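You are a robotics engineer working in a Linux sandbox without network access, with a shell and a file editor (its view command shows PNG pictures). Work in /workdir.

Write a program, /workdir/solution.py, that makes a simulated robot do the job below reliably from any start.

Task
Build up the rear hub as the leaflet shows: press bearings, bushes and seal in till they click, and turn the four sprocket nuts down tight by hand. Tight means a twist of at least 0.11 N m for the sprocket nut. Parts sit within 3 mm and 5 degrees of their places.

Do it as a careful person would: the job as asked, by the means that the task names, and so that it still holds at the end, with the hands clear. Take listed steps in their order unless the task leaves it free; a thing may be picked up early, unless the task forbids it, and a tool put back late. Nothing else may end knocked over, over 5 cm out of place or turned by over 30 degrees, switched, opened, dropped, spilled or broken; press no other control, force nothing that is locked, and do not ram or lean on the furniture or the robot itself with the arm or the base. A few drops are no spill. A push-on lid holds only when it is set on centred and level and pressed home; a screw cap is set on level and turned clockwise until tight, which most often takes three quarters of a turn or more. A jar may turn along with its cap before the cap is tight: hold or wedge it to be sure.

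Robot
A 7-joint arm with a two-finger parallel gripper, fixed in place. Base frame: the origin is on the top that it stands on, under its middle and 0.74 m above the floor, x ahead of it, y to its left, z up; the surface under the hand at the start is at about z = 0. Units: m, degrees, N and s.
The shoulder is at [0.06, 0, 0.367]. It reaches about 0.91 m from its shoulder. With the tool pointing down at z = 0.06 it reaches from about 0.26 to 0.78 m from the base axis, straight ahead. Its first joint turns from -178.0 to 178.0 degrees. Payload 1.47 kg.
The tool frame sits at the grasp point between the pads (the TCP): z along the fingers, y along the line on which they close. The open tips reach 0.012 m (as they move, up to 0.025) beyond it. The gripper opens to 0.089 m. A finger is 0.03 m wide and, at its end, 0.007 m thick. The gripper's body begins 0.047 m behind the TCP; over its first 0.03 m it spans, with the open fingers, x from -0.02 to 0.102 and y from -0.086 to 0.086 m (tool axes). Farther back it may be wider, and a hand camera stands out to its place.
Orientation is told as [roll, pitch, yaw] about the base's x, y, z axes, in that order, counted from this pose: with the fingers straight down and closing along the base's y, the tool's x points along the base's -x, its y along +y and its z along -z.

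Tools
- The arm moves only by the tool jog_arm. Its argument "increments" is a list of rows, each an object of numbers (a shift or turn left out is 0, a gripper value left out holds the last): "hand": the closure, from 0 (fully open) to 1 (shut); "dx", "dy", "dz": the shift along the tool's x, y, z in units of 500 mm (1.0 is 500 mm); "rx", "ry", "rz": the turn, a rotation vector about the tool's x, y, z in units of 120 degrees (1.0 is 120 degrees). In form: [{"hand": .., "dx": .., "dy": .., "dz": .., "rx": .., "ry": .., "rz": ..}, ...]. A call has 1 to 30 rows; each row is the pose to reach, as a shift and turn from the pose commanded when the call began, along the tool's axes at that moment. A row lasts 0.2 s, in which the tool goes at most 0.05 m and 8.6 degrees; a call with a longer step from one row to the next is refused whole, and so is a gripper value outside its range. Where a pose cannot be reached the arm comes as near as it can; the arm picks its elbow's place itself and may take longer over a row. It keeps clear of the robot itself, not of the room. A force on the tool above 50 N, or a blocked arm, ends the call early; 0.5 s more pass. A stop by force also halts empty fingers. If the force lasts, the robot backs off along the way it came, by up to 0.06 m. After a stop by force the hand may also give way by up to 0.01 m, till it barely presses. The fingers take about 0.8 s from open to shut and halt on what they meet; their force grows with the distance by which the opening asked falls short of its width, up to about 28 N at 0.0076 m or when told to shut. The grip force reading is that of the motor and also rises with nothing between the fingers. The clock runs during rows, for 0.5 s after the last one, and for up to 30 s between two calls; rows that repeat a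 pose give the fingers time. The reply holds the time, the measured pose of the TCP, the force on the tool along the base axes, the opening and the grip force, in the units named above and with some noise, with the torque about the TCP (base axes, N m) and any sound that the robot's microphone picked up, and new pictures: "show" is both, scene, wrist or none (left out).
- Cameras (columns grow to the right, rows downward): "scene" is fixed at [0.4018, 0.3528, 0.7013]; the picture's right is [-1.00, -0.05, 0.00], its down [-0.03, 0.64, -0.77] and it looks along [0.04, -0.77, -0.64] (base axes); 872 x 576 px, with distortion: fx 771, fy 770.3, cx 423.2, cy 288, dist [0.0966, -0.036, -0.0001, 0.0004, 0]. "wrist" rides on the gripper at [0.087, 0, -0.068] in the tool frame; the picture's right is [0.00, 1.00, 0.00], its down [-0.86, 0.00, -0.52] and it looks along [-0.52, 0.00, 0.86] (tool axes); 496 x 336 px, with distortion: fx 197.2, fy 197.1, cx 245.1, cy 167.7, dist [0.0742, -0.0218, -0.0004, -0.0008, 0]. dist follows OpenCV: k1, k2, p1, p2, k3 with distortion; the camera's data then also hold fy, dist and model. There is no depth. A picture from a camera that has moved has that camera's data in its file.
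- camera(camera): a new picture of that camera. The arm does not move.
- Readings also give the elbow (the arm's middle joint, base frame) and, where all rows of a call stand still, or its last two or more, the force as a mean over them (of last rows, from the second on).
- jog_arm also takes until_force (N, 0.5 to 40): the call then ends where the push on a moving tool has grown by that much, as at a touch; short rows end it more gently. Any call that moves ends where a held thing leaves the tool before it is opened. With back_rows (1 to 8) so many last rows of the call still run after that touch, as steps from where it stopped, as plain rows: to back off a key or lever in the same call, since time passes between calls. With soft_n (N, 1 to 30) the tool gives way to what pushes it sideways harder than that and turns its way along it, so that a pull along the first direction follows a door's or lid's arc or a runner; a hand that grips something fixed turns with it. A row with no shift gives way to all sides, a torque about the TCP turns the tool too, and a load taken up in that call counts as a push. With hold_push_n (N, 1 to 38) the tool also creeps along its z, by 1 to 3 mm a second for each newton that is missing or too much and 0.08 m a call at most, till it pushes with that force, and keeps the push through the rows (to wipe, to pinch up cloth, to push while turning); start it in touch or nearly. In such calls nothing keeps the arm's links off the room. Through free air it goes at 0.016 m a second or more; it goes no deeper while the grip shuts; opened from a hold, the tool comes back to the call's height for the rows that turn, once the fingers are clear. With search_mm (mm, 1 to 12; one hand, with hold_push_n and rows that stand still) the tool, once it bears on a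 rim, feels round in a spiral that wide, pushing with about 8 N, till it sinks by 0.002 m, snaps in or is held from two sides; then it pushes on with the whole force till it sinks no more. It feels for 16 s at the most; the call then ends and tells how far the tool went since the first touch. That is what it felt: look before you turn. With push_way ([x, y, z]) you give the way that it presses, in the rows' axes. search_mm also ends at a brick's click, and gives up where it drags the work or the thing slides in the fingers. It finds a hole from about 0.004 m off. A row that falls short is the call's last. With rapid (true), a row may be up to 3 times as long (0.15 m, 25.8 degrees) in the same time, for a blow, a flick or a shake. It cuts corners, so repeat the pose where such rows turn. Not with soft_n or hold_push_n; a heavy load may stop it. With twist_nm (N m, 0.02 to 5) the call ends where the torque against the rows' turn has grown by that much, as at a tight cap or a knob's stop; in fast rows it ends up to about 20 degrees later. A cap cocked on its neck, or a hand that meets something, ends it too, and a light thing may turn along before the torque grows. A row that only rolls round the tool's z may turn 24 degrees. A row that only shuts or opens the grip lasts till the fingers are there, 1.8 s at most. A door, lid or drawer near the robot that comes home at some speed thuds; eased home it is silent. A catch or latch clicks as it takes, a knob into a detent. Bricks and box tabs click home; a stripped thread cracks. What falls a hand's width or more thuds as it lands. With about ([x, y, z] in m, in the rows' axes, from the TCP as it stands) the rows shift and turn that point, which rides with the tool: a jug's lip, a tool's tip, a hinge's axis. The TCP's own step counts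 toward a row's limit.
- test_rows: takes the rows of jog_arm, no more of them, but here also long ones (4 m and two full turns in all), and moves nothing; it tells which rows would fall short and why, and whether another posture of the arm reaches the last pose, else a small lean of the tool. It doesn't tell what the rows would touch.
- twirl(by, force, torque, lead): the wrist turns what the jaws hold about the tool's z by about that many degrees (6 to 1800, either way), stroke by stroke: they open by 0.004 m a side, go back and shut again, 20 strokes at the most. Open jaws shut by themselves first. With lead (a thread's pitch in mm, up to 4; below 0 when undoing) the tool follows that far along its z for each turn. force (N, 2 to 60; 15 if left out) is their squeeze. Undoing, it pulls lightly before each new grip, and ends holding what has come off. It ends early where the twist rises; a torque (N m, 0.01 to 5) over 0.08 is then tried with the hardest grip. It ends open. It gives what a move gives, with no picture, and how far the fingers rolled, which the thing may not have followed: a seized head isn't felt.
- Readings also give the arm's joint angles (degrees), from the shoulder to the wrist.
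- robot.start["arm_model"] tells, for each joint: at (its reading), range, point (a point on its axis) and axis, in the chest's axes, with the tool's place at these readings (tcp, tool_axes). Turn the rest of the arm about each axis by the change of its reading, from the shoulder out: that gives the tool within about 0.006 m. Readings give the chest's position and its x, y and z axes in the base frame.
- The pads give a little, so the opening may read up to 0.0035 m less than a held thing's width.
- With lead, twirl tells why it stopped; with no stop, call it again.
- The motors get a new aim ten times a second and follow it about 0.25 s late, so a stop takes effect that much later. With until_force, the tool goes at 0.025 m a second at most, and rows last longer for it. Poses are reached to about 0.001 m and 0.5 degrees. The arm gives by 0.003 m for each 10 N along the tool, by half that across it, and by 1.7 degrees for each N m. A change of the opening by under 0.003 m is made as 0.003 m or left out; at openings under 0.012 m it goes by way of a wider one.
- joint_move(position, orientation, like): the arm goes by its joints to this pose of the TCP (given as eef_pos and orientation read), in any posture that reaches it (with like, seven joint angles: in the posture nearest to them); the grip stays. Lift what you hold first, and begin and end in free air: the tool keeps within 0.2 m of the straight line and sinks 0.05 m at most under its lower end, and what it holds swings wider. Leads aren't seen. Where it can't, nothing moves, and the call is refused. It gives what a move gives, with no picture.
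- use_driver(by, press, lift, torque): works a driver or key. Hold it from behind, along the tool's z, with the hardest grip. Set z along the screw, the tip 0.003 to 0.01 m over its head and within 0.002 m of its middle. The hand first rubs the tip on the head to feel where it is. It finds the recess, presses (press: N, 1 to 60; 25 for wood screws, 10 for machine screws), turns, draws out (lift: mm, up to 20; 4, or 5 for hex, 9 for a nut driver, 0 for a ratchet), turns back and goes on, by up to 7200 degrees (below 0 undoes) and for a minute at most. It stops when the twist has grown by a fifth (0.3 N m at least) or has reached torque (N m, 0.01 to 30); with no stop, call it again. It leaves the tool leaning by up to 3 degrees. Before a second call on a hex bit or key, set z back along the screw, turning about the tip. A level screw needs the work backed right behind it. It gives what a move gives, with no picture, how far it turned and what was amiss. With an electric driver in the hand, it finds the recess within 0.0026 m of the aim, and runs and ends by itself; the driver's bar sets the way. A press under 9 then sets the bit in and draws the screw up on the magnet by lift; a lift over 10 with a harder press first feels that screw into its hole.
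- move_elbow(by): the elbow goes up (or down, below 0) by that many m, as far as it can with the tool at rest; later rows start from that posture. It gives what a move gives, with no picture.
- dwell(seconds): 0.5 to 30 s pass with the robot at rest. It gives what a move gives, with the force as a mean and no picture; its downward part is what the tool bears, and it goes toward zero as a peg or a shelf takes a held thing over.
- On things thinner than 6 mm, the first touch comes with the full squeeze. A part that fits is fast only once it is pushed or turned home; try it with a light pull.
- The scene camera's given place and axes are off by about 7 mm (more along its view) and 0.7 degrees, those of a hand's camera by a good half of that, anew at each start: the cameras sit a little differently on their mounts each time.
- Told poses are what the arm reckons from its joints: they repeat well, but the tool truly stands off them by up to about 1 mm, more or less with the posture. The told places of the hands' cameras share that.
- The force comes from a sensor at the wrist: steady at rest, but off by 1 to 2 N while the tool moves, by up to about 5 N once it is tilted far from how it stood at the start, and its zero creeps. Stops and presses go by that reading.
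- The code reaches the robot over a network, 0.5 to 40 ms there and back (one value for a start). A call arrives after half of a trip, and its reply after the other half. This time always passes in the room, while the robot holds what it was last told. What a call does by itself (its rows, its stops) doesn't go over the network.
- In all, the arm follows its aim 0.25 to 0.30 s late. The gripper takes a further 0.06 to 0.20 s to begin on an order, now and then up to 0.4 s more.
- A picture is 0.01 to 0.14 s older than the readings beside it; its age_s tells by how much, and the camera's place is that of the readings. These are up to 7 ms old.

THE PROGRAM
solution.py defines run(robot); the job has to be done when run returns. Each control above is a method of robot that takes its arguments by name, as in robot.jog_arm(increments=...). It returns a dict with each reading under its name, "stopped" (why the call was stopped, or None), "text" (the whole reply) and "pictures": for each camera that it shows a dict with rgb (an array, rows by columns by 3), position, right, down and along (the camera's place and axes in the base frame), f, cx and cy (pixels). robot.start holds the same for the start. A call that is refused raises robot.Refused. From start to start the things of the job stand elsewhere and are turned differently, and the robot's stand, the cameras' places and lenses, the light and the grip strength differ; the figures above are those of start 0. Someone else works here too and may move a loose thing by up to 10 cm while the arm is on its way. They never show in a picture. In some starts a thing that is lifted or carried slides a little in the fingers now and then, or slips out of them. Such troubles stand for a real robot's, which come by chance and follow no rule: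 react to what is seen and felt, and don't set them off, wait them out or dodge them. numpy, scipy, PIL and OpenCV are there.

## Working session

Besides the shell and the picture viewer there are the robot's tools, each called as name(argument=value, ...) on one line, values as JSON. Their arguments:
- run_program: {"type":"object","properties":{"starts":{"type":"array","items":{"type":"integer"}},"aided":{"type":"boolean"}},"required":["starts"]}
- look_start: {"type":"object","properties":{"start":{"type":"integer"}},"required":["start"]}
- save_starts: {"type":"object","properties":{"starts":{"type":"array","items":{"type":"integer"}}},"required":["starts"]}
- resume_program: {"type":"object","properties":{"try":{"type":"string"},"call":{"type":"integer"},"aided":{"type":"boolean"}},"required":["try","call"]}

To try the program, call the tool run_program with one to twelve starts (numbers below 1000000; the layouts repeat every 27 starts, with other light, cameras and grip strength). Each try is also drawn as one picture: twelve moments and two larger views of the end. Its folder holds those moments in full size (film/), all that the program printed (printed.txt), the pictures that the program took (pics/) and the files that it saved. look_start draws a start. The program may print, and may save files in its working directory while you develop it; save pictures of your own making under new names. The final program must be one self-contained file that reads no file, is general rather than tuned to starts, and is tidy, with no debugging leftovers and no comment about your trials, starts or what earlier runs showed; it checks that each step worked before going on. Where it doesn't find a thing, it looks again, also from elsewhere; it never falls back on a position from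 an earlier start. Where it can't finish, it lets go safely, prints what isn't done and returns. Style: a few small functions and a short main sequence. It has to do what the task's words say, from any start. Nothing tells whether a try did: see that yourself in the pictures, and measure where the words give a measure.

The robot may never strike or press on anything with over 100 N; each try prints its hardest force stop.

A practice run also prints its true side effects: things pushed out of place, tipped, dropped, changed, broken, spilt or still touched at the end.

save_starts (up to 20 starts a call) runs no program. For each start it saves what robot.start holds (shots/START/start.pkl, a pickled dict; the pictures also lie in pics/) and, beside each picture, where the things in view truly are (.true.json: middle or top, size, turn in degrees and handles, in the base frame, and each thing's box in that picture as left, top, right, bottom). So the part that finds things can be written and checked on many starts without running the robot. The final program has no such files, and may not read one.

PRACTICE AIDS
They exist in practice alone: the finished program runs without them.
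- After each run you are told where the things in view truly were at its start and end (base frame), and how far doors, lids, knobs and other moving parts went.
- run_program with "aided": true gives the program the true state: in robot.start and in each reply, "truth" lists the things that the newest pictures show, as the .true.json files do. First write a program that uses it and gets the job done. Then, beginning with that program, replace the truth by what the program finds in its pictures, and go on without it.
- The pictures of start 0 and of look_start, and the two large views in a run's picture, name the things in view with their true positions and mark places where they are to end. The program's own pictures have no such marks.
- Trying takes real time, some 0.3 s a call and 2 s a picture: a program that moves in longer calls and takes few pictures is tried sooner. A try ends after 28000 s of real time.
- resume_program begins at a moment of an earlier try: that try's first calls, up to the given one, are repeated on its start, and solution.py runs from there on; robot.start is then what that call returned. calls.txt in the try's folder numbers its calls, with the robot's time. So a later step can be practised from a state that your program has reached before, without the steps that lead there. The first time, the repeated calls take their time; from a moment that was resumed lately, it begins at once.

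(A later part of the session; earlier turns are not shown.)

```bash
    for side, way, tilt in product(range(0, 360, 15), (-90, 90), (0, 20, -20, 40, -40)):
        wall, facing = frame.world(0.0505 * heading(side) + piece.middle * Z), frame.yaw + side + way
        pose = Pose(wall, tool_axes(facing, tilt)).back(tip_reach(0.05) - depth - 0.004 * abs(tilt) / 20)
        cost = 20 * abs(gap(wall, SHOULDER) - 0.45) + abs(wrap(side, 90)) / 45 + abs(wrap(facing - outward(wall))) / 200
        yield cost + abs(tilt) / 8, Grasp(pose, 0.05, 0.062, tilt)


def leaning_grasps(grasps, level, part):
    """The grasps of a level ring, for the ring as it leans."""
    lean = turn(lean_of(part), 1)
    for cost, grasp in grasps:
        pose = Pose(part.centre + lean @ (grasp.pose.p - level.centre), lean @ grasp.pose.R)
        yield cost + 15 * (1 + pose.R[2, 2]), grasp._replace(pose=pose)
'''))

edit('45_eyes.py',
('''def look_alikes(kind):
    return [other for other in KINDS if other.look == kind.look or {other.look, kind.look} == {'black', 'steel'}]
''','''def look_alikes(kind, kinds):
    return [other for other in kinds if other is kind or {other.look, kind.look} <= {'black', 'steel'}]
'''),
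("""        evidence = Evidence(view, self.bench.board, covered(view, shapes) | (view.shown == 0))
""","""        board, hidden = self.bench.board, covered(view, shapes) | (view.shown == 0)
        evidence = Evidence(view, board, look_maps(view, board, hidden), hidden)
"""),
("""    def scan(self, row):
""",'''    def look_round(self, target, ways, distance, but):
        """Pictures of a spot from several sides."""
        views = []
        for way in ways:
            with suppress(Lost):
                views.append(self.look(target, Z + 0.65 * heading(outward(target) + way), distance, but))
        return views

    def scan(self, row):
'''),
("""        found, known = find_parts([self.evidence(view) for view in views], spots), bench.parts
""","""        found, known = find_parts([self.evidence(view) for view in views], bench.kinds_left(), spots), bench.parts
"""),
("if moves[i, j] < 0.15:","if moves[i, j] < 0.6:"),
("""        log('confirm', piece.name, match, (found.pose - frame.pose) * [1e3, 1e3, 1], 'yaw', found.yaw, true_near(found.origin, {'hub': 'rear hub', 'carrier': 'sprocket carrier'}.get(piece.name, 'gold')))  # DEBUG""",
"""        log('confirm', pname(piece), match, (found.pose - frame.pose) * [1e3, 1e3, 1], 'yaw', found.yaw, true_near(found.origin, pname(piece)))  # DEBUG"""),
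("""                log('locate', piece.name, match, (found.pose - frame.pose) * [1e3, 1e3, 1], 'yaw', found.yaw, true_near(found.origin, {'hub': 'rear hub', 'carrier': 'sprocket carrier'}.get(piece.name, 'gold')))  # DEBUG""",
"""                log('locate', pname(piece), match, (found.pose - frame.pose) * [1e3, 1e3, 1], 'yaw', found.yaw, true_near(found.origin, pname(piece)))  # DEBUG"""),
('''        """Searches for a large thing round where it was, from several sides if need be."""
''','''        """Whether a large thing stands level near where it was, seen from several sides if need be; notes its place."""
'''),
("""                    return
        raise Trouble(f'the {piece.name} is not in sight')
""","""                    return True
        return False
"""),
("look_alikes(part.kind), part.centre)","look_alikes(part.kind, self.bench.kinds_left()), part.centre)"),
('''    def side_views(self, part):
        """Two close pictures from different sides, to tell how a part lies or leans."""
        views = []
        for way in (60, -60):
            with suppress(Lost):
                views.append(self.look(part.centre, Z + 0.7 * heading(outward(part.centre) + way), 0.18, part))
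        return views
''','''    def find_fallen(self, kind, target, distance, spots):
        """A part at any lean, seen from all round, less the hub's own small features; also gives the pictures."""
        board, hub = self.bench.board, self.bench.hub
        self.arm.grip(0)
        views = self.look_round(target, (0, 100, -100, 180), distance, hub)
        if len(views) < 2:
            raise Lost('the camera cannot be brought round a spot')
        features = [drum_points(drum(hub.frame.world(place), radius, top - 0.013, top))
                    for place, radius, top in hub.bulk if radius < 0.015]
        evidence = [Evidence(view, board, plain_maps(view, board), covered(view, features, 1) | (view.shown == 0))
                    for view in views]
        part = fit_freely(evidence, kind, spots)
        log('fallen', brief(part), true_near(part.centre))  # DEBUG
        return part, views

    def search_hub(self, kind):
        """Looks for a small part that has dropped on the hub."""
        hub, reach = self.bench.hub, steps(0.072, 0.004)
        spots = grid(reach, reach, steps(0.02, 0.004))
        part, _ = self.find_fallen(kind, hub.top, 0.2, hub.top + spots[gap(spots, CENTRE) < 0.073])
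        if part.score > 0.33 and gap(part.centre, hub.top) < 0.08 and part.centre[2] > HUB_TOP - 0.015:
            self.bench.parts.append(with_top(part, Z))

    def search_board(self, piece):
        """Looks for the carrier or the sprocket, however it has come to lie."""
        bench, kind = self.bench, piece.kind
        spots = bench.board.world(grid(steps(0.32, 0.01), steps(0.15, 0.01), steps(0.06, 0.01) + 0.08))
        target = (piece.top + bench.hub.top) / 2
        for distance in (0.32, 0.27):
            bench.parts = [part for part in bench.parts if part.kind is not kind]
            part, views = self.find_fallen(kind, target, distance, spots)
            target = part.centre
        part, yaw = fit_edges(views, piece.outline - piece.middle * Z, with_top(part, Z))
        log('edges', brief(part), 'yaw', yaw, true_near(part.centre, pname(piece)))  # DEBUG
        if part.score < 0.3:
            raise Lost(f'the {kind.name} is not in sight')
        piece.frame = Frame(*part.centre[:2], yaw)
        bench.parts.append(part)
        return part
'''))

edit('50_skills.py',
("""POCKETS, STUDS = (radius * heading(45 + 90 * np.arange(4)) for radius in (POCKET_CIRCLE, STUD_CIRCLE))
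CENTRE = np.zeros(3)


def effort(part):
    return abs(gap(part.centre, SHOULDER) - 0.48) + (part.axis[2] < 0.999) + 0.3 * ramp(part.score, 0.6, 0.2)
""","""

def is_on_hub(part):
    return part.centre[2] > 0.07
"""),
("""        self.taken = None    # the thing in the fingers, as it stood
        self.taken_at = self.lifted_to = None
        self.misses = []     # poses at which the fingers failed to take hold
""","""        self.taken = self.grasp = None    # the part in the fingers, as it stood, and how it was taken
        self.misses = []                  # poses at which the fingers failed to take hold
        self.chosen = []                  # places that the hand has gone to for a part
"""),
('''    def choose(self, kind):
        """The handiest loose part of a kind; looks over the table anew if none is known."""
        for rows in ([], [FRONT_ROW], [FRONT_ROW, BACK_ROW]):
            if rows:
                self.eyes.survey(*rows)
            parts = [part for part in self.bench.parts if part.kind == kind]
            if parts:
                return min(parts, key=effort)
        raise Trouble(f'no {kind.name} is in sight')
''','''    def effort(self, part):
        return (abs(gap(part.centre, SHOULDER) - 0.48) + (part.axis[2] < 0.999) + 0.3 * ramp(part.score, 0.6, 0.2)
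                + 0.7 * sum(gap(part.centre, place) < 0.01 for place in self.chosen) - 9 * is_on_hub(part))

    def choose(self, kind):
        """The handiest loose part of a kind; while one is missing, looks over the whole board and then on the hub."""
        for search in (partial(self.eyes.survey, FRONT_ROW, BACK_ROW), partial(self.eyes.search_hub, kind)):
            if len(self.bench.loose(kind)) < self.bench.to_fit.count(kind):
                search()
        if not self.bench.loose(kind):
            raise Lost(f'no {kind.name} is in sight')
        part = min(self.bench.loose(kind), key=self.effort)
        self.chosen.append(part.centre)
        return part
'''),
("""            views = self.eyes.side_views(part)
""","""            views = self.eyes.look_round(part.centre, (60, -60), 0.18, part)
"""),
("""                return part, grasp._replace(pose=grasp.pose.shifted(part.centre - planned.centre))
""","""                return part, grasp._replace(pose=grasp.pose.shifted(part.centre - planned.centre))
            if not part or part.kind != kind:
                self.misses.append(grasp.pose)
"""),
('''    def close_on(self, grasp, squeeze=0.0):
        """Goes in from the hover and shuts the fingers; backs off unless they hold the right width."""
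''','''    def close_on(self, grasp, kind):
        """Goes in from the hover and shuts the fingers; backs off unless they hold the right width."""
'''),
("            arm.grip(squeeze)\n","            arm.grip(SEAL_GRIP if kind is SEAL else 0)\n"),
('''    def lift(self, thing, points):
        self.taken, self.taken_at = thing, self.arm.pose
        self.bench.forget(thing)
        self.arm.hold(points)
        self.arm.lift(0.04)
        self.lifted_to = self.arm.pose

    def top_with(self, axes):
        """Where the held part's top points when the tool has these axes."""
        return axes @ (self.taken.axis @ self.taken_at.R)
''','''    def lift(self, part, grasp):
        self.taken, self.grasp = part, grasp._replace(pose=self.arm.pose)
        self.bench.forget(part)
        self.note_load()
        self.arm.lift(0.04)

    def note_load(self):
        self.arm.hold(self.grasp.pose.local(drum_points(drum_of(self.taken))))

    def take(self, part, grasp):
        if not self.close_on(grasp, part.kind):
            raise Lost(f'the fingers missed the {part.kind.name}')
        self.lift(part, grasp)

    def top_with(self, axes):
        """Where the held part's top points when the tool has these axes."""
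        return axes @ (self.taken.axis @ self.grasp.pose.R)
'''),
('''    def fetch(self, kind):
        """Picks up a part of a kind, upright and held so that it can go straight in."""
        part = self.choose(kind)
        for _ in range(6):
            part, grasp = self.approach(part)
            if not self.close_on(grasp, SEAL_GRIP if kind is SEAL else 0):
                raise Lost(f'the fingers missed the {kind.name}')
            self.lift(part, drum_points(drum_of(part)))
            if grasp.set_tilt is None:
                return
            part = self.stand_down(grasp.set_tilt)
        raise Lost(f'the {kind.name} will not stand upright')

    def set_downs(self, tilt, opening):
        """The ways to set the held part on the board with the tool at this tilt: its pose, and the part at rest."""
''','''    def retrieve(self, part, grasps):
        """Takes a part from where it has fallen and sets it on the board."""
        grasp = self.best_grasp(grasps, part)
        log('retrieve', grasp.pose.local(part.centre), 'tool', grasp.pose.R[:, 2], grasp.opening, grasp.set_tilt)  # DEBUG
        self.arm.grip(grasp.opening)
        self.arm.travel(grasp.pose.back(HOVER))
        self.take(part, grasp)
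        return self.stand_down()

    def fetch(self, part):
        """Picks up a small part, upright and held so that it can go straight in."""
        if is_on_hub(part):
            part = self.retrieve(part, small_part_grasps(part))
        for _ in range(6):
            self.take(*self.approach(part))
            if self.grasp.set_tilt is None:
                return
            part = self.stand_down()
        raise Lost(f'the {part.kind.name} will not stand upright')

    def set_downs(self, opening):
        """The ways to set the held part on the board: the tool's pose, and the part at rest."""
'''),
("""        for spot, swing in product(self.bench.free_spots()[:40], (0, 45, -45, 90, -90)):
            axes = tool_axes(outward(spot) + swing, tilt)
""","""        for spot, swing in product(self.bench.free_spots(kind.radius)[:40], (0, 45, -45, 90, -90)):
            axes = tool_axes(outward(spot) + swing, self.grasp.set_tilt or 0)
"""),
('''    def stand_down(self, tilt):
        """Sets the held part down on a free spot of the board, with the tool at this tilt; gives the part."""
        arm = self.arm
        opening = max(arm.width, 2 * self.taken.kind.radius) + 0.01
        handy = (way for way in islice(self.set_downs(tilt, opening), 15) if self.can_be_righted(way[1]))
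        pose, part = next(chain(handy, self.set_downs(tilt, opening)), (None, None))
''','''    def stand_down(self):
        """Sets the held part down on a free spot of the board; gives the part as it then stands."""
        arm = self.arm
        opening = max(arm.width, self.grasp.width) + 0.01
        handy = (way for way in islice(self.set_downs(opening), 15) if self.can_be_righted(way[1]))
        pose, part = next(chain(handy, self.set_downs(opening)), (None, None))
'''),
('''    def fetch_piece(self, piece, grasps):
''','''    def settle(self, piece, grasps):
        """Finds the carrier or the sprocket after a mishap, and lays it flat on the board if it is not."""
        self.bench.forget(piece)
        part = self.eyes.search_board(piece)
        height = min(piece.middle, BOARD_TOP + piece.kind.height / 2, key=lambda z: abs(z - part.centre[2]))
        if not stands(part) or abs(height - part.centre[2]) > 0.003:
            part = self.retrieve(part, leaning_grasps(grasps(piece), piece.ring, part))
            height = part.centre[2]
        piece.rest_at(at_height(part.centre, height))
        self.bench.forget(part)
        self.bench.pieces.append(piece)
        self.eyes.locate(piece)

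    def fetch_piece(self, piece, grasps):
'''),
("self.best_grasp(grasps(piece.frame), piece, 0.05)","self.best_grasp(grasps(piece), piece, 0.05)"),
('''                self.eyes.locate(piece)
            elif gap(piece.frame.origin, before.origin) < 0.003:
                if self.close_on(grasp._replace(pose=piece.frame.carry(before.relate(grasp.pose)))):
                    self.lift(piece, np.concatenate([drum_points(d) for d in piece.drums()]) + 0.006 * Z)
                    return piece.frame.relate(self.taken_at)
        raise Lost(f'the {piece.name} is not where it was')

    def put_back(self):
        """Sets the held carrier or sprocket down where it was lifted from."""
        arm, piece = self.arm, self.taken
        arm.travel(self.lifted_to)
        arm.feel(self.lifted_to.shifted(-0.06 * Z), 8)
        self.bench.pieces.append(piece)
        self.release(arm.width + 0.012)
        arm.move(arm.pose.back(0.05))

    def let_go(self):
        """Sets down what is held, or notes what has dropped; tells whether the bench is as noted."""
        is_piece = isinstance(self.taken, Piece)
        if self.arm.load is not None:
            self.arm.lift(0.03)
            self.put_back() if is_piece else self.stand_down(0)
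            return True
        if is_piece:
            self.bench.pieces.append(self.taken)
        elif self.taken:
            self.bench.parts.append(self.taken._replace(clue=self.top_with(self.arm.pose.R)))
        self.taken = None
        return is_piece

    def recover(self):
        if not self.let_go():
            self.eyes.survey(FRONT_ROW)
''','''                if not self.eyes.locate(piece):
                    break
            elif gap(piece.frame.origin, before.origin) < 0.003:
                if self.close_on(grasp._replace(pose=piece.frame.carry(before.relate(grasp.pose))), piece.kind):
                    self.bench.forget(piece)
                    self.lift(piece.ring, grasp)
                    return piece.frame.relate(self.grasp.pose)
        self.bench.forget(piece)
        raise Lost(f'the {piece.kind.name} is not where it was')

    def let_go(self):
        """Sets down what is still between the fingers, or notes what has dropped; tells whether it set a part down."""
        arm = self.arm
        if self.taken and arm.load is None:
            arm.grip(0)
            log('shut', arm.width, arm.reply['finger_force'])  # DEBUG
            if arm.width > 0.003:
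                self.note_load()
        if arm.load is not None:
            arm.lift(0.03)
            return bool(self.stand_down())
        if self.taken:
            self.bench.parts.append(self.taken._replace(clue=self.top_with(arm.pose.R)))
        self.taken = None
        return False

    def recover(self):
        if not self.let_go() and self.bench.to_fit[0] not in (CARRIER, SPROCKET):
            self.eyes.survey(FRONT_ROW)
'''),
("        return self.hub.bulk[-1][1]\n","        return max(top for _, _, top in self.hub.bulk)\n"),
('''    def insert(self, kind, place, rim, depth):
        """Feels a part so deep into the hole at a place on the hub, and lets go."""
        arm, at_rim = self.arm, rim + kind.height - kind.hold
        self.hand.fetch(kind)
        self.check_hub()
        arm.move(self.over(place, self.tips))
''','''    def insert(self, kind, place, rim, depth):
        """Brings a part to the hole at a place on the hub and sets it in, unless it has dropped straight into it."""
        part = self.hand.choose(kind)
        is_in = gap(part.centre, self.hub.frame.world(place)) < 0.003 and part.centre[2] < rim + kind.height / 2 - MM
        if is_in:
            self.bench.forget(part)
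            self.arm.grip(2 * kind.radius + 0.008)
        else:
            self.hand.fetch(part)
        self.check_hub()
        self.arm.move(self.over(place, self.tips))
        if not is_in:
            self.set_in(kind, rim, depth)

    def set_in(self, kind, rim, depth):
        """Feels the held part so deep into the hole under it, and lets go."""
        arm, at_rim, leeway = self.arm, rim + kind.height - kind.hold, 0.0018
'''),
("""        if self.tips > at_rim - depth + 0.0013:
            arm.search(3, 0.004)
            log('  searched, short', (self.tips - at_rim + depth) * 1e3, (arm.pose.p - self.over(place, rim).p)[:2] * 1e3, said(arm.reply))  # DEBUG
        if abs(self.tips - at_rim + depth) > 0.0018:
""","""        if self.tips > at_rim - depth + 0.0008:
            was = arm.pose.p  # DEBUG
            arm.search(3, 0.004)
            log('  searched, short', (self.tips - at_rim + depth) * 1e3, (arm.pose.p - was)[:2] * 1e3, said(arm.reply))  # DEBUG
            if 'sank' in str(arm.reply['stopped']):
                leeway = 0.005    # it is in, but may have slid down in the fingers
        if not -0.0018 < self.tips - at_rim + depth < leeway:
"""),
("""        if self.hand.close_on(Grasp(self.over(place, rim + 0.001, width), width, width + 0.014, 0)):
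            part = Part(kind, at_height(self.arm.pose.p, rim + 0.002), Z, 1)
            self.hand.lift(part, drum_points(drum_of(part)))
""","""        grasp = Grasp(self.over(place, rim + 0.001, width), width, width + 0.014, 0)
        if self.hand.close_on(grasp, kind):
            self.hand.lift(Part(kind, at_height(self.arm.pose.p, rim + 0.002), Z, 1), grasp)
"""),
('''    def press_in(self, kind, place, rim, top):
        """Sets a part into its hole and presses it till it clicks; its top is then at this height."""
        width = 0.02 if kind is SEAL else 0
        self.insert(kind, place, rim, kind.height - kind.hold)
        snaps = self.arm.sounds['snap']
        if self.touch(place, top, width) > 0.004:
            self.press(6)
        if self.tips > top + 0.004:
            self.take_out(kind, place, rim)
            self.touch(place, top, width)
        for force in (34, 38, 40):
''','''    def nudge_down(self, kind, place, rim, top):
        """Sets the fingertips on a part in its hole, and brings it down to near this height."""
        width = 0.02 if kind is SEAL else 0
        if self.touch(place, top, width) > 0.004:
            self.press(6)
        if self.tips > top + 0.004:
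            self.take_out(kind, place, rim)
            self.touch(place, top, width)

    def press_in(self, kind, place, rim, top):
        """Sets a part into its hole and presses it till it clicks; its top is then at this height."""
        self.insert(kind, place, rim, kind.height - kind.hold)
        snaps = self.arm.sounds['snap']
        self.nudge_down(kind, place, rim, top)
        self.hub.bulk = self.hub.bulk + [(place, kind.radius, top)]
        for force in (34, 38, 40):
'''),
('''    def mount(self, piece, grasps, rise, entry):
        """Puts the carrier or the sprocket on, so much higher than it stood; its pins or studs meet earlier by entry."""
        arm = self.arm
        arm.grip(0.06)
        self.check_hub()
        grip = self.hand.fetch_piece(piece, grasps)
        x, y, yaw = self.hub.frame.pose
        poses = [Frame(x, y, yaw + quarter).carry(grip).shifted((rise + self.sag) * Z) for quarter in range(0, 360, 90)]
''','''    def mount(self, piece, grasps, middle, entry):
        """Puts the carrier or the sprocket on, its middle at this height; its pins or studs meet earlier by entry."""
        arm, name = self.arm, piece.kind.name
        if piece not in self.bench.pieces:
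            self.hand.settle(piece, grasps)
        arm.grip(0.06)
        self.check_hub()
        grip = self.hand.fetch_piece(piece, grasps).shifted((middle - piece.middle + self.sag) * Z)
        x, y, yaw = self.hub.frame.pose
        poses = [Frame(x, y, yaw + quarter).carry(grip) for quarter in range(0, 360, 90)]
'''),
("log('entered', piece.name,","log('entered', name,"),
("log('mounted', piece.name,","log('mounted', name,"),
("raise Lost(f'the {piece.name} does not go on')","raise Lost(f'the {name} does not go on')"),
("""        self.mount(self.bench.carrier, carrier_grasps, CARRIER_RISE, 0.014)
        self.hub.outline, self.hub.bulk = MOUNTED_OUTLINE, self.hub.bulk + [(0.065, 0.11), (0.057, 0.129)]
""","""        self.mount(self.bench.carrier, carrier_grasps, CARRIER_TOP - CARRIER.height / 2 - MM, 0.014)
        self.hub.outline, self.hub.bulk = MOUNTED_OUTLINE, MOUNTED_BULK
"""),
("""        self.mount(self.bench.sprocket, sprocket_grasps, BOSS_TOP - 0.0325, 0.009)
        self.hub.outline, self.hub.bulk = WHEEL_OUTLINE, self.hub.bulk[:2] + [(0.077, 0.116), (0.062, 0.129)]
""","""        self.mount(self.bench.sprocket, sprocket_grasps, BOSS_TOP + 0.0025, 0.009)
        self.hub.outline, self.hub.bulk = WHEEL_OUTLINE, WHEEL_BULK
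"""),
("""        if QUICK: return self.rise()  # DEBUG
        tight = self.tighten()
        if abs(self.touch(place, SPROCKET_TOP + NUT.height, 0.009)) > 0.002 or not tight:
            self.faults.append('a sprocket nut is not tight')
        self.rise()
""","""        if QUICK: self.hub.bulk = self.hub.bulk + [(place, 0.0098, 0.135)]; return self.rise()  # DEBUG
        tight = self.tighten()
        is_down = abs(self.touch(place, SPROCKET_TOP + NUT.height, 0.009)) < 0.002
        self.rise()
        if not (tight and is_down):
            raise Lost('a sprocket nut is not tight')
        self.hub.bulk = self.hub.bulk + [(place, 0.0098, STUD_TOP)]
"""),
("""        self.hub.bulk = self.hub.bulk + [(0.015, 0.137)]
        self.touch(CENTRE, COLLAR_TOP)
""","""        self.hub.bulk = self.hub.bulk + [(CENTRE, 0.015, 0.137)]
        self.nudge_down(COLLAR, CENTRE, BOSS_TOP, COLLAR_TOP)
"""),
("""        return [('spacer tube', self.fit_tube),
                ('orange bearing', partial(self.press_in, ORANGE, CENTRE, HUB_TOP, HUB_TOP)),
                *[('drive bush', partial(self.press_in, BUSH, place, HUB_TOP, BUSH_TOP)) for place in POCKETS],
                ('carrier', self.fit_carrier),
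                ('blue bearing', partial(self.press_in, BLUE, CENTRE, BOSS_TOP, BLUE_TOP)),
                ('dust seal', partial(self.press_in, SEAL, CENTRE, BOSS_TOP, BOSS_TOP)),
                ('sprocket', self.fit_sprocket),
                *[('sprocket nut', partial(self.fit_nut, place)) for place in STUDS],
                ('axle collar', self.fit_collar)]
""",'''        """One for each part of the leaflet."""
        return [self.fit_tube,
                partial(self.press_in, ORANGE, CENTRE, HUB_TOP, HUB_TOP),
                *[partial(self.press_in, BUSH, place, HUB_TOP, BUSH_TOP) for place in POCKETS],
                self.fit_carrier,
                partial(self.press_in, BLUE, CENTRE, BOSS_TOP, BLUE_TOP),
                partial(self.press_in, SEAL, CENTRE, BOSS_TOP, BOSS_TOP),
                self.fit_sprocket,
                *[partial(self.fit_nut, place) for place in STUDS],
                self.fit_collar]
'''))

edit('35_arm.py',
('''        """Notes that the fingers now carry the thing that these points lie on."""
        self.load, self.held_width, self.held_force = self.pose.local(points), self.width, self.reply['finger_force']
''','''        """Notes that the fingers now carry the thing that these points (tool frame) lie on."""
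        self.load, self.held_width, self.held_force = points, self.width, self.reply['finger_force']
'''),
("raise Lost('the part slipped out of the fingers')","raise Lost('the part slipped in the fingers')"))

edit('60_main.py',
("""    arm = Arm(robot, Bench(board))
""","""    bench = Bench(board)
    arm = Arm(robot, bench)
"""),
("""    todo = [('finding the parts', eyes.get_bearings), *fitter.steps()]
    if resumed(eyes): fitter.sag = SAG; del todo[:FIRST + 1]  # DEBUG
    if TRIAL: return TRIAL(fitter)  # DEBUG
    try:
        while todo:
            checkpoint(eyes, 15 - len(todo), todo[0][0])  # DEBUG
            persist(todo[0][1], hand)
            del todo[0]
    except Trouble as trouble:
        print(f'Stopped: {trouble}.')
        with suppress(Trouble):
            hand.let_go()
    arm.move(arm.pose.shifted(0.05 * Z))
    left = fitter.faults + [name for name, _ in todo]
""","""    if RESUME: resumed(fitter)  # DEBUG
    if TRIAL: return TRIAL(fitter)  # DEBUG
    try:
        persist(eyes.get_bearings, hand)
        for step in fitter.steps():
            checkpoint(fitter)  # DEBUG
            persist(step, hand)
            del bench.to_fit[0]
    except Trouble as trouble:
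        print(f'Stopped: {trouble}.')
        with suppress(Trouble, robot.Refused):
            hand.let_go()
    arm.move(arm.pose.shifted(0.05 * Z))
    left = fitter.faults + [kind.name for kind in bench.to_fit]
"""))

p='/workdir/src/05_debug.py'; s=open(p).read()
a=s.index('def checkpoint'); b=s.index('TRUTH = [[]]')
s=s[:a]+'''def pname(piece): return {CARRIER: 'sprocket carrier', SPROCKET: 'gold'}.get(piece.kind, 'rear hub')  # DEBUG
def checkpoint(f):  # DEBUG
    b = f.bench; index = 15 - len(b.to_fit); log('==', index, b.to_fit[0].name, 'call', f.arm.robot.n)  # DEBUG
    pickle.dump((f.eyes.mount, f.sag, f.clicked, f.arm.sounds, b.board.pose, [(p in b.pieces, p.frame.pose, p.outline, p.bulk, p.middle) for p in (b.hub, b.carrier, b.sprocket)], [(LEAFLET.index(p.kind), *p[1:]) for p in b.parts]), open('state%d.pkl' % index, 'wb'))  # DEBUG
def resumed(f):  # DEBUG
    b = f.bench; f.eyes.mount, f.sag, f.clicked, f.arm.sounds, board, pieces, parts = pickle.load(open('/workdir/runs/%s/state%d.pkl' % (RESUME, FIRST), 'rb')); b.lay_out(Frame(*board))  # DEBUG
    for p, (there, pose, p.outline, p.bulk, p.middle) in zip((b.hub, b.carrier, b.sprocket), pieces): p.frame = Frame(*pose); there or b.forget(p)  # DEBUG
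    b.parts = [Part(LEAFLET[p[0]], *p[1:]) for p in parts]; del b.to_fit[:FIRST]; left = f.steps()[FIRST:]; f.steps = lambda: left; f.eyes.get_bearings = lambda: None  # DEBUG
'''+s[b:]
s=s.replace("QUICK, FIRST, RESUME, TRIAL, SAG = False, 0, None, None, 0.0005","QUICK, FIRST, RESUME, TRIAL = False, 0, None, None")
open(p,'w').write(s)
EOF
cd dev; ./build.sh; python -c "import sol"; sed -n 25,60p t_dry.py; cat fake.py
```

```text
    class F(Fitter):
        def insert(s,kind,place,rim,depth):
            n=len(msgs); s.hand.fetch(kind); s.check_hub(); arm.move(s.over(place,rim+kind.height-kind.hold-depth)); s.hand.release(arm.width+.008)
            if len(msgs)>n: msgs.insert(n,'|'+kind.name.split()[1])
        def touch(s,*a): s.rise(); return 0
        def press(s,f): pass
        def sink(s,*a): pass
        def press_in(s,kind,place,rim,top): s.insert(kind,place,rim,kind.height-kind.hold); s.rise()
    def feel(pose,force,step=0): arm.move(pose.shifted(0.002*Z) if step==0.001 else pose.shifted(0.008*Z) if force==3 else pose); return 0
    arm.feel=feel; sol.QUICK=True
    f=F(H(arm,eyes)); t0=time.time()
    for name,step in f.steps():
        try: step()
        except Trouble as e: msgs.append('FAIL %s: %s [%s]'%(name,e,'>'.join(x.name for x in traceback.extract_tb(e.__traceback__)[2:]))); f.hand.release(0.03)
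    return '%d (%.0fs) '%(k,time.time()-t0)+' '.join(msgs)
if __name__=='__main__':
    from multiprocessing import Pool
    for line in Pool(2).imap(dry,[int(a) for a in sys.argv[1:]] or range(27)): print(line,flush=True)
from data import *
import sol
sol.log=lambda *a: None
class FakeRobot:
    class Refused(Exception): pass
    def __init__(s,k): s.start=pickle.load(open('/workdir/shots/%d/start.pkl'%k,'rb'))
class FakeArm(Arm):
    trace=None
    def track(s,pose):
        j=s.joints.copy()
        for _ in range(40):
            now,piv,ax=s.forward(j); e=np.r_[pose.p-now.p,0.3*Rotation.from_matrix(pose.R@now.R.T).as_rotvec()]
            if e@e<1e-8: break
            J=np.r_[np.cross(ax,now.p-piv).T,0.3*ax.T]; j=np.clip(j+np.degrees(J.T@np.linalg.solve(J@J.T+1e-4*np.eye(6),e)),*s.limits.T)
        return j
    def swing(s,pose,joints):
        if s.trace is not None: s.trace.append(('swing',pose.p,s.joints,joints))
        s.pose=s.aim=pose; s.joints=joints
    def move(s,pose,step=0.025,**o):
        if s.trace is not None: s.trace.append(('move',pose.p))
        s.joints=s.track(pose); s.pose=s.aim=pose; return 0
    def grip(s,w): s.load=None; s.width=max(w,0)
def from_state(run,n,k):
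    mount,board,pieces,parts=pickle.load(open('/workdir/runs/%s/state%d.pkl'%(run,n),'rb'))
    b=Bench(Frame(*board)); b.pieces=[]
    for name,pose,outline,bulk in pieces: p=getattr(b,name); p.frame,p.outline,p.bulk=Frame(*pose),outline,bulk; b.pieces.append(p)
    b.parts=[Part(KINDS[p[0]],*p[1:]) for p in parts]
    return FakeArm(FakeRobot(k),b)
```

```bash
cd /workdir; ls; wc -l src/*; cat dev/build.sh; cat src/00_head.py src/05_debug.py src/10_geometry.py src/20_view.py
```

```text
dev
pics
runs
shots
solution.py
src
start0
tab.py
v
   55 src/00_head.py
   25 src/05_debug.py
   98 src/10_geometry.py
  191 src/20_view.py
  302 src/25_parts.py
   59 src/26_fallen.py
   32 src/28_hand.py
  115 src/30_bench.py
  190 src/35_arm.py
  140 src/40_plan.py
  182 src/45_eyes.py
  452 src/50_skills.py
   53 src/60_main.py
 1894 total
#!/bin/bash
# usage: build.sh ['extra python lines']  -> dev/sol.py (plain) and solution.py (with extras)
cat /workdir/src/[0-9]*.py > /workdir/dev/sol.py
if [ $# -gt 0 ]; then (cat /workdir/dev/sol.py; echo; echo "$1") > /workdir/solution.py; fi
"""Builds up the rear hub in the order of the leaflet.

The scene camera finds the parts board; the wrist camera, calibrated on the
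hub, finds every part just before it is taken. Parts that lie, lean or stand
out of upright reach are first stood on a free spot of the board. Lengths are
in metres, angles in degrees, places in the base frame.
"""
from collections import Counter, namedtuple
from contextlib import suppress
from functools import partial
from itertools import chain, islice, product

import cv2
import numpy as np
from scipy.ndimage import map_coordinates
from scipy.optimize import least_squares, linear_sum_assignment
from scipy.spatial.transform import Rotation

X, Y, Z = np.eye(3)
CENTRE = np.zeros(3)
MM = 0.001

BOARD_HALF = np.array([0.3198, 0.1598])
BOARD_TOP = 0.018

# A part is a ring: its sizes, its look, the radii of the edges on its face, and the depth of a good grip.
Kind = namedtuple('Kind', 'name radius bore height look edges hold')
TUBE = Kind('spacer tube', 0.011, 0.0087, 0.050, 'black', (0.0087, 0.011), 0.012)
ORANGE = Kind('orange bearing', 0.020, 0.0086, 0.012, 'orange', (0.0086, 0.0112, 0.0173), 0.0085)
BUSH = Kind('drive bush', 0.0123, 0.0073, 0.020, 'black', (0.0053, 0.0073, 0.0123), 0.010)
BLUE = Kind('blue bearing', 0.0235, 0.010, 0.014, 'blue', (0.010, 0.0127, 0.0203), 0.010)
SEAL = Kind('dust seal', 0.0235, 0.014, 0.008, 'brown', (0.0137, 0.0235), 0.005)
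NUT = Kind('sprocket nut', 0.0092, 0.0051, 0.011, 'steel', (0.0051,), 0.0055)
COLLAR = Kind('axle collar', 0.014, 0.0086, 0.024, 'steel', (0.0086, 0.014), 0.010)
CARRIER = Kind('carrier', 0.064, 0.0239, 0.029, 'iron', (), None)
SPROCKET = Kind('sprocket', 0.0755, 0.0297, 0.006, 'gold', (), None)
LEAFLET = [TUBE, ORANGE, *[BUSH] * 4, CARRIER, BLUE, SEAL, SPROCKET, *[NUT] * 4, COLLAR]

POCKET_CIRCLE = 0.043
STUD_CIRCLE = 0.052
CARRIER_RISE = 0.061      # from the board to its place on the hub
BORE_TOP, HUB_TOP, BOSS_TOP, STUD_TOP = 0.081, 0.093, 0.120, 0.128
BUSH_TOP, CARRIER_TOP, BLUE_TOP, SPROCKET_TOP, COLLAR_TOP = 0.095, 0.109, 0.112, 0.115, 0.136
FRONT_ROW, BACK_ROW = -0.13, 0.06
GOOD_MATCH = 0.45


class Trouble(Exception):
    """A step that cannot be finished."""


class Lost(Trouble):
    """A thing is not where it was, or has left the fingers: worth another try."""


np.set_printoptions(precision=4, suppress=True, linewidth=200)  # DEBUG
CLOCK = [None]  # DEBUG
def log(*words): print('%6.1f' % (CLOCK[0].reply['time'] if CLOCK[0] else 0), *[round(float(w), 4) if isinstance(w, float) else w for w in words], file=open('log.txt', 'a'))  # DEBUG
def brief(part): return part and '%s %s tilt %.0f to %.0f score %.2f' % (part.kind.name, part.centre, np.degrees(np.arccos(np.clip(part.axis[2], -1, 1))), bearing(part.axis), part.score)  # DEBUG
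def said(reply): return ' | '.join(l.replace('stopped in row', 'stop').replace('the force on the tool changed by as much as was asked', 'force').replace('the tool went since the first touch', 'went').split('; the commanded')[0][:200] for l in reply['text'].split('\n') if not l.startswith(('joints allow', 'stops so far', 'mean force')) and l.split(':')[0] not in ('moment', 'time', 'eef_pos', 'orientation', 'width', 'finger_force', 'joint angles', 'elbow', 'chest position', 'chest axes'))  # DEBUG
import pickle, copy  # DEBUG
QUICK, FIRST, RESUME, TRIAL = False, 0, None, None  # DEBUG
class Counted:  # DEBUG
    def __init__(s, r): s.r, s.n, s.start, s.Refused = r, 0, r.start, r.Refused  # DEBUG
    def __getattr__(s, name): s.n += 1; return getattr(s.r, name)  # DEBUG
def pname(piece): return {CARRIER: 'sprocket carrier', SPROCKET: 'gold'}.get(piece.kind, 'rear hub')  # DEBUG
def checkpoint(f):  # DEBUG
    b = f.bench; index = 15 - len(b.to_fit); log('==', index, b.to_fit[0].name, 'call', f.arm.robot.n)  # DEBUG
    pickle.dump((f.eyes.mount, f.sag, f.clicked, f.arm.sounds, b.board.pose, [(p in b.pieces, p.frame.pose, p.outline, p.bulk, p.middle) for p in (b.hub, b.carrier, b.sprocket)], [(LEAFLET.index(p.kind), *p[1:]) for p in b.parts]), open('state%d.pkl' % index, 'wb'))  # DEBUG
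def resumed(f):  # DEBUG
    b = f.bench; f.eyes.mount, f.sag, f.clicked, f.arm.sounds, board, pieces, parts = pickle.load(open('/workdir/runs/%s/state%d.pkl' % (RESUME, FIRST), 'rb')); b.lay_out(Frame(*board))  # DEBUG
    for p, (there, pose, p.outline, p.bulk, p.middle) in zip((b.hub, b.carrier, b.sprocket), pieces): p.frame = Frame(*pose); there or b.forget(p)  # DEBUG
    b.parts = [Part(LEAFLET[p[0]], *p[1:]) for p in parts]; del b.to_fit[:FIRST]; left = f.steps()[FIRST:]; f.steps = lambda: left; f.eyes.get_bearings = lambda: None  # DEBUG
TRUTH = [[]]  # DEBUG
def true_near(point, name=''):  # DEBUG
    T = [t for t in TRUTH[0] if name in t['name']]  # DEBUG
    if not T or point is None: return ''  # DEBUG
    t = min(T, key=lambda t: np.linalg.norm(np.array(t['centre']) - point)); return '[true %s off %s tilt %s yaw %s]' % (t['name'][-6:], ((point - np.array(t['centre'])) * 1e3).round(1), t['tilt'], t['yaw'])  # DEBUG
SHOTS = [0]  # DEBUG
def keep(pic, arm): SHOTS[0] += 1; pickle.dump(dict(pic, p=arm.pose.p, R=arm.pose.R, width=arm.width, time=arm.reply['time'], truth=TRUTH[0], load=arm.load), open('shots.pkl', 'ab'))  # DEBUG
# ---------------------------------------------------------------- geometry

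def unit(v):
    return v / np.linalg.norm(v, axis=-1, keepdims=True)


def turn(axis, angle):
    return Rotation.from_rotvec(np.multiply(axis, angle), degrees=True).as_matrix()


def heading(angle):
    a = np.radians(angle)
    return np.stack([np.cos(a), np.sin(a), 0 * a], -1)


def bearing(v):
    return np.degrees(np.arctan2(v[1], v[0]))


def wrap(angle, period=360):
    return (angle + period / 2) % period - period / 2


def at_height(p, z):
    return np.array([p[0], p[1], z])


def gap(p, q):
    """Distance on the level."""
    return np.linalg.norm(np.asarray(p)[..., :2] - np.asarray(q)[..., :2], axis=-1)


def grid(*axes):
    return np.stack(np.meshgrid(*axes, indexing='ij'), -1).reshape(-1, len(axes))


def steps(reach, step):
    return np.arange(-round(reach / step), round(reach / step) + 1) * step


class Frame:
    """A place on the table with a turn about the vertical."""

    def __init__(self, x, y, yaw):
        self.pose, self.origin, self.yaw = np.array([x, y, yaw]), np.array([x, y, 0.0]), yaw
        self.axes = turn(Z, yaw)

    def world(self, local):
        return np.asarray(local) @ self.axes.T + self.origin

    def local(self, world):
        return (np.asarray(world) - self.origin) @ self.axes

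    def relate(self, pose):
        return Pose(self.local(pose.p), self.axes.T @ pose.R)

    def carry(self, pose):
        return Pose(self.world(pose.p), self.axes @ pose.R)


def off_board(board, points):
    """Level distance from the board's outline, below 0 over the board."""
    return (np.abs(board.local(points)[..., :2]) - BOARD_HALF).max(-1)


def floor_under(board, points):
    return np.where(off_board(board, points) < 0, BOARD_TOP, 0.0)


# An outline is an array of points on edges, with a second array a little further along them.

def circles(*specs):
    """Level circles, each given as (radius, z) or, four times round, as (radius, z, pitch radius)."""
    rings = []
    for radius, z, *pitch in specs:
        angles = np.linspace(0, 360, int(12 + 900 * radius), endpoint=False)
        ring = radius * heading(np.stack([angles, angles + 1])) + z * Z
        rings += [ring + pitch[0] * heading(45 + 90 * i) for i in range(4)] if pitch else [ring]
    return np.concatenate(rings, 1)


def board_outline():
    corners = np.c_[BOARD_HALF * [[1, 1], [-1, 1], [-1, -1], [1, -1]], [BOARD_TOP] * 4]
    share = np.linspace(0.02, 0.98, 40)[:, None] + np.array([0, 0.002])[:, None, None]
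    return np.concatenate([a + share * (b - a) for a, b in zip(corners, np.roll(corners, -1, 0))], 1)


POCKETS, STUDS = (radius * heading(45 + 90 * np.arange(4)) for radius in (POCKET_CIRCLE, STUD_CIRCLE))
BOARD_OUTLINE = board_outline()
HUB_OUTLINE = circles((0.0261, 0.093), (0.0212, 0.093), (0.0629, 0.0912), (0.0598, 0.0912),
                      (0.0168, 0.093, POCKET_CIRCLE), (0.0135, 0.093, POCKET_CIRCLE))
CARRIER_OUTLINE = circles((0.064, 0.047), (0.029, 0.057), (0.0239, 0.057), (0.004, 0.067, STUD_CIRCLE))
SPROCKET_OUTLINE = circles((0.0297, 0.038), (0.0053, 0.038, STUD_CIRCLE))
MOUNTED_OUTLINE = CARRIER_OUTLINE + CARRIER_RISE * Z
WHEEL_OUTLINE = circles((0.0295, SPROCKET_TOP), (0.0237, BOSS_TOP), (0.0137, BOSS_TOP),
                        (0.004, STUD_TOP, STUD_CIRCLE), (0.0053, SPROCKET_TOP, STUD_CIRCLE))


# ---------------------------------------------------------------- pictures

def sample(image, pixels, order=1):
    """The picture's values at pixels given as column + i * row; 0 outside it."""
    return map_coordinates(image, [pixels.imag, pixels.real], order=order, prefilter=False)


class View:
    """A picture and the camera that took it."""

    def __init__(self, picture, mount=np.zeros(6)):
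        self.rgb = np.asarray(picture['rgb'], np.float32)
        self.lens = np.array([[picture['f'], 0, picture['cx']],
                              [0, picture.get('fy', picture['f']), picture['cy']], [0, 0, 1]])
        self.dist = np.array(picture.get('dist', np.zeros(5)), float)
        axes = np.c_[picture['right'], picture['down'], picture['along']]
        self.told = np.array(picture['position']), Rotation.from_matrix(axes).as_matrix()
        self.remount(mount)
        self.tone = np.sqrt(self.rgb + 4)
        smooth = cv2.GaussianBlur(self.tone, (0, 0), 0.6)
        slope = np.gradient(smooth, axis=1) + 1j * np.gradient(smooth, axis=0)
        self.edges = (slope ** 2).sum(2) / ((np.abs(slope) ** 2).sum(2) + 0.35 ** 2)
        self.shown = np.ones(self.edges.shape)

    def blank(self, mask):
        """Leaves out the pixels that the hand covers."""
        self.edges[mask] = self.shown[mask] = 0

    def remount(self, mount):
        """Corrects the told place by a shift (mm) and a turn in the camera's axes."""
        place, axes = self.told
        self.place, self.axes = place + axes @ mount[:3] * MM, axes @ turn(mount[3:], 1)

    def project(self, points):
        p = (points - self.place) @ self.axes
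        ray = (p[..., 0] + 1j * p[..., 1]) / np.maximum(p[..., 2], 0.01)
        square = np.minimum(ray.real ** 2 + ray.imag ** 2, 3)
        ray = ray * (1 + square * (self.dist[0] + square * self.dist[1]))
        (fx, _, cx), (_, fy, cy) = self.lens[:2]
        return cx + fx * ray.real + 1j * (cy + fy * ray.imag)

    def colours(self, points):
        pixels = self.project(points)
        return np.stack([sample(self.rgb[..., c], pixels) for c in range(3)], -1)

    def edge_match(self, pixels, along):
        """How well the picture's edges run through these pixels in these directions, -1 to 1."""
        return -(sample(self.edges, pixels) * np.conj(along) / (along + 1e-9)).real

    def nearest_edges(self, outline, reach):
        """The strongest edge within reach (pixels) of each point: its pixel, the normal, and if found."""
        pixels, ahead = self.project(outline)
        normal = 1j * (ahead - pixels) / np.abs(ahead - pixels + 1e-9)
        offsets = steps(reach + 0.75, 0.25)
        across = pixels[:, None] + normal[:, None] * offsets
        profile = np.stack([sample(self.tone[..., c], across, 3) for c in range(3)], -1)
        contrast = np.linalg.norm(profile[:, 4:] - profile[:, :-4], axis=2)
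        peak = contrast.argmax(1)
        inner = np.clip(peak, 1, contrast.shape[1] - 2)
        a, b, c = (contrast[np.arange(len(peak)), inner + i] for i in (-1, 0, 1))
        shift = offsets[inner + 2] + 0.125 * (a - c) / (a - 2 * b + c - 1e-9)
        clear = sample(self.shown, across).min(1) > 0.99
        return pixels + shift * normal, normal, (peak == inner) & (b > 0.25) & clear


def outline_match(views, outline, poses):
    """The mean edge match of an outline for each pose (x, y, yaw)."""
    scores = np.zeros(len(poses))
    for yaw in np.unique(poses[:, 2]):
        chosen = np.flatnonzero(poses[:, 2] == yaw)
        for batch in np.array_split(chosen, len(chosen) // 1000 + 1):
            points = (outline @ turn(Z, yaw).T)[:, None] + (poses[batch] * [1, 1, 0])[:, None]
            for view in views:
                pixels, ahead = view.project(points)
                scores[batch] += view.edge_match(pixels, ahead - pixels).mean(1) / len(views)
    return scores


def edge_errors(views, outline, frames, reach):
    """Finds the edges near each view's own frame; gives their misfit as a function of a common pose."""
    seen = [view.nearest_edges(frame.world(outline), reach) for view, frame in zip(views, frames)]

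    def errors(pose):
        points = Frame(*pose).world(outline[0])
        return np.concatenate([((view.project(points) - edge) * np.conj(normal)).real[found]
                               for view, (edge, normal, found) in zip(views, seen)])
    return errors


def best_fit(errors, first, scale):
    """Robust least squares, held lightly to the first guess."""
    x = np.zeros(len(first))
    for loss in ('soft_l1', 'cauchy'):
        x = least_squares(lambda x: np.r_[errors(first + x * scale), 0.02 * x], x,
                          loss=loss, f_scale=0.4, ftol=1e-5).x
    return first + x * scale


def snap(views, outline, frame):
    for reach in (2.5, 1.5, 1.2):
        frame = Frame(*best_fit(edge_errors(views, outline, [frame] * len(views), reach), frame.pose, [MM, MM, 1]))
    return frame


def find_outline(views, outline, centre, reach, yaws=steps(45, 5)[1:]):
    """Searches round a centre for a thing with fourfold symmetry; gives the match and its frame."""
    spots = grid(steps(reach, 0.002), steps(reach, 0.002), [0]) + at_height(centre, 0)
    round_middle = np.abs(gap(outline[0], Z) - gap(outline[1], Z)) < 1e-9
    spots = spots[np.argsort(-outline_match(views, outline[:, round_middle][:, ::2], spots))[:40]]
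    poses = np.concatenate([spots + [0, 0, yaw] for yaw in yaws])
    frame = snap(views, outline, Frame(*poses[outline_match(views, outline, poses).argmax()]))
    seen = np.mean([sample(view.shown, view.project(frame.world(outline[0]))) for view in views])
    return outline_match(views, outline, frame.pose[None])[0] / max(seen, 0.5), frame


def find_hub_roughly(view, centre):
    """Finds the hub before the camera is calibrated; gives the match, its frame and a first mount."""
    trials = []
    for shift in steps(15, 5):
        mount = np.r_[Z * shift, 0, 0, 0]
        view.remount(mount)
        trials.append((*find_outline([view], HUB_OUTLINE, centre, 0.11), mount))
    return max(trials, key=lambda trial: trial[0])


def fit_board(views, board):
    """Refines the board's frame by its edges in the wrist camera's views."""
    for reach_x, reach_y, step in ((0, 0.04, 0.002), (0.08, 0.002, 0.002), (0.004, 0.004, 0.001)):
        spots = board.world(grid(steps(reach_x, step), steps(reach_y, step), [0]))
        yaws = board.yaw + (steps(3, 0.5) if reach_y > 0.01 else steps(0.25, 0.25))
        poses = np.concatenate([spots + [0, 0, yaw] for yaw in yaws])
        board = Frame(*poses[outline_match(views, BOARD_OUTLINE, poses).argmax()])
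    return snap(views, BOARD_OUTLINE, board)


def calibrate(hub_views, board_views, hub, board, mount):
    """Fits the hub's and the board's frames and the wrist camera's mount to all views at once."""
    views = hub_views + board_views

    def errors(x):
        for view in views:
            view.remount(x[6:])
        return np.concatenate([term(pose) for term, pose in zip(terms, (x[:3], x[3:6]))])

    for view in views:
        view.remount(mount)
    hubs = [find_outline([view], HUB_OUTLINE, hub.origin, 0.016, hub.yaw + steps(3, 3))[1] for view in hub_views]
    for stage, reach in enumerate((2, 1.5, 4, 3, 2, 1.2)):
        terms = [edge_errors(hub_views, HUB_OUTLINE, hubs, min(reach, 2))]
        if stage >= 2:
            board = fit_board(views, board) if stage == 2 else board
            terms.append(edge_errors(views, BOARD_OUTLINE, [board] * len(views), reach))
        x = best_fit(errors, np.r_[hub.pose, board.pose, mount], [MM, MM, 1] * 2 + [1] * 6)
        errors(x)
        hub, board, mount = Frame(*x[:3]), Frame(*x[3:6]), x[6:]
        hubs = [hub] * len(hub_views)
    return hub, board, mount


def tint(rgb):
    """Redness and blueness, which do not change with the amount of light."""
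    return np.log((rgb[..., ::2] + 4) / (rgb[..., 1:2] + 4))


def find_board(view):
    """The board in the scene picture, with x toward the carrier and y toward the leaflet."""
    tints = tint(view.rgb).reshape(-1, 2)
    table = np.median(tints[tints[:, 0] < np.percentile(tints[:, 0], 5) + 0.08], 0)

    def wood_and_table(points):
        red, blue = np.moveaxis(tint(view.colours(points)) - table, -1, 0)
        return (red > 0.2) & (np.abs(red - blue - 0.41) < 0.12), np.hypot(red, blue) < 0.12

    cell, axis = 0.005, steps(1.1, 0.005)
    spots = grid(axis, axis, [BOARD_TOP]).reshape(len(axis), len(axis), 3)
    masks = np.float32(wood_and_table(spots))
    size = tuple(int(n) for n in 2 * BOARD_HALF[::-1] // cell // 2 * 2 + 1)
    fits = []
    for yaw in range(0, 180, 2):
        spin = cv2.getRotationMatrix2D((len(axis) // 2,) * 2, -yaw, 1)
        wood, green = (cv2.warpAffine(mask, spin, mask.shape) for mask in masks)
        score = cv2.blur(wood - green, size) * (cv2.blur(green, (size[0] + 12, size[1] + 12))
                                                - cv2.blur(green, size)).clip(0)
        best = np.unravel_index(score.argmax(), score.shape)
        fits.append((score.max(), *(turn(Z, yaw) @ spots[best])[:2], yaw))
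    score, x, y, yaw = max(fits)
    back_row = grid(steps(0.28, 0.01), steps(0.04, 0.01) + 0.06, [0.05])
    either_way = Frame(x, y, yaw), Frame(x, y, yaw + 180)
    return min(either_way, key=lambda b: wood_and_table(b.world(back_row))[0].mean()) if score > 0.04 else None
```

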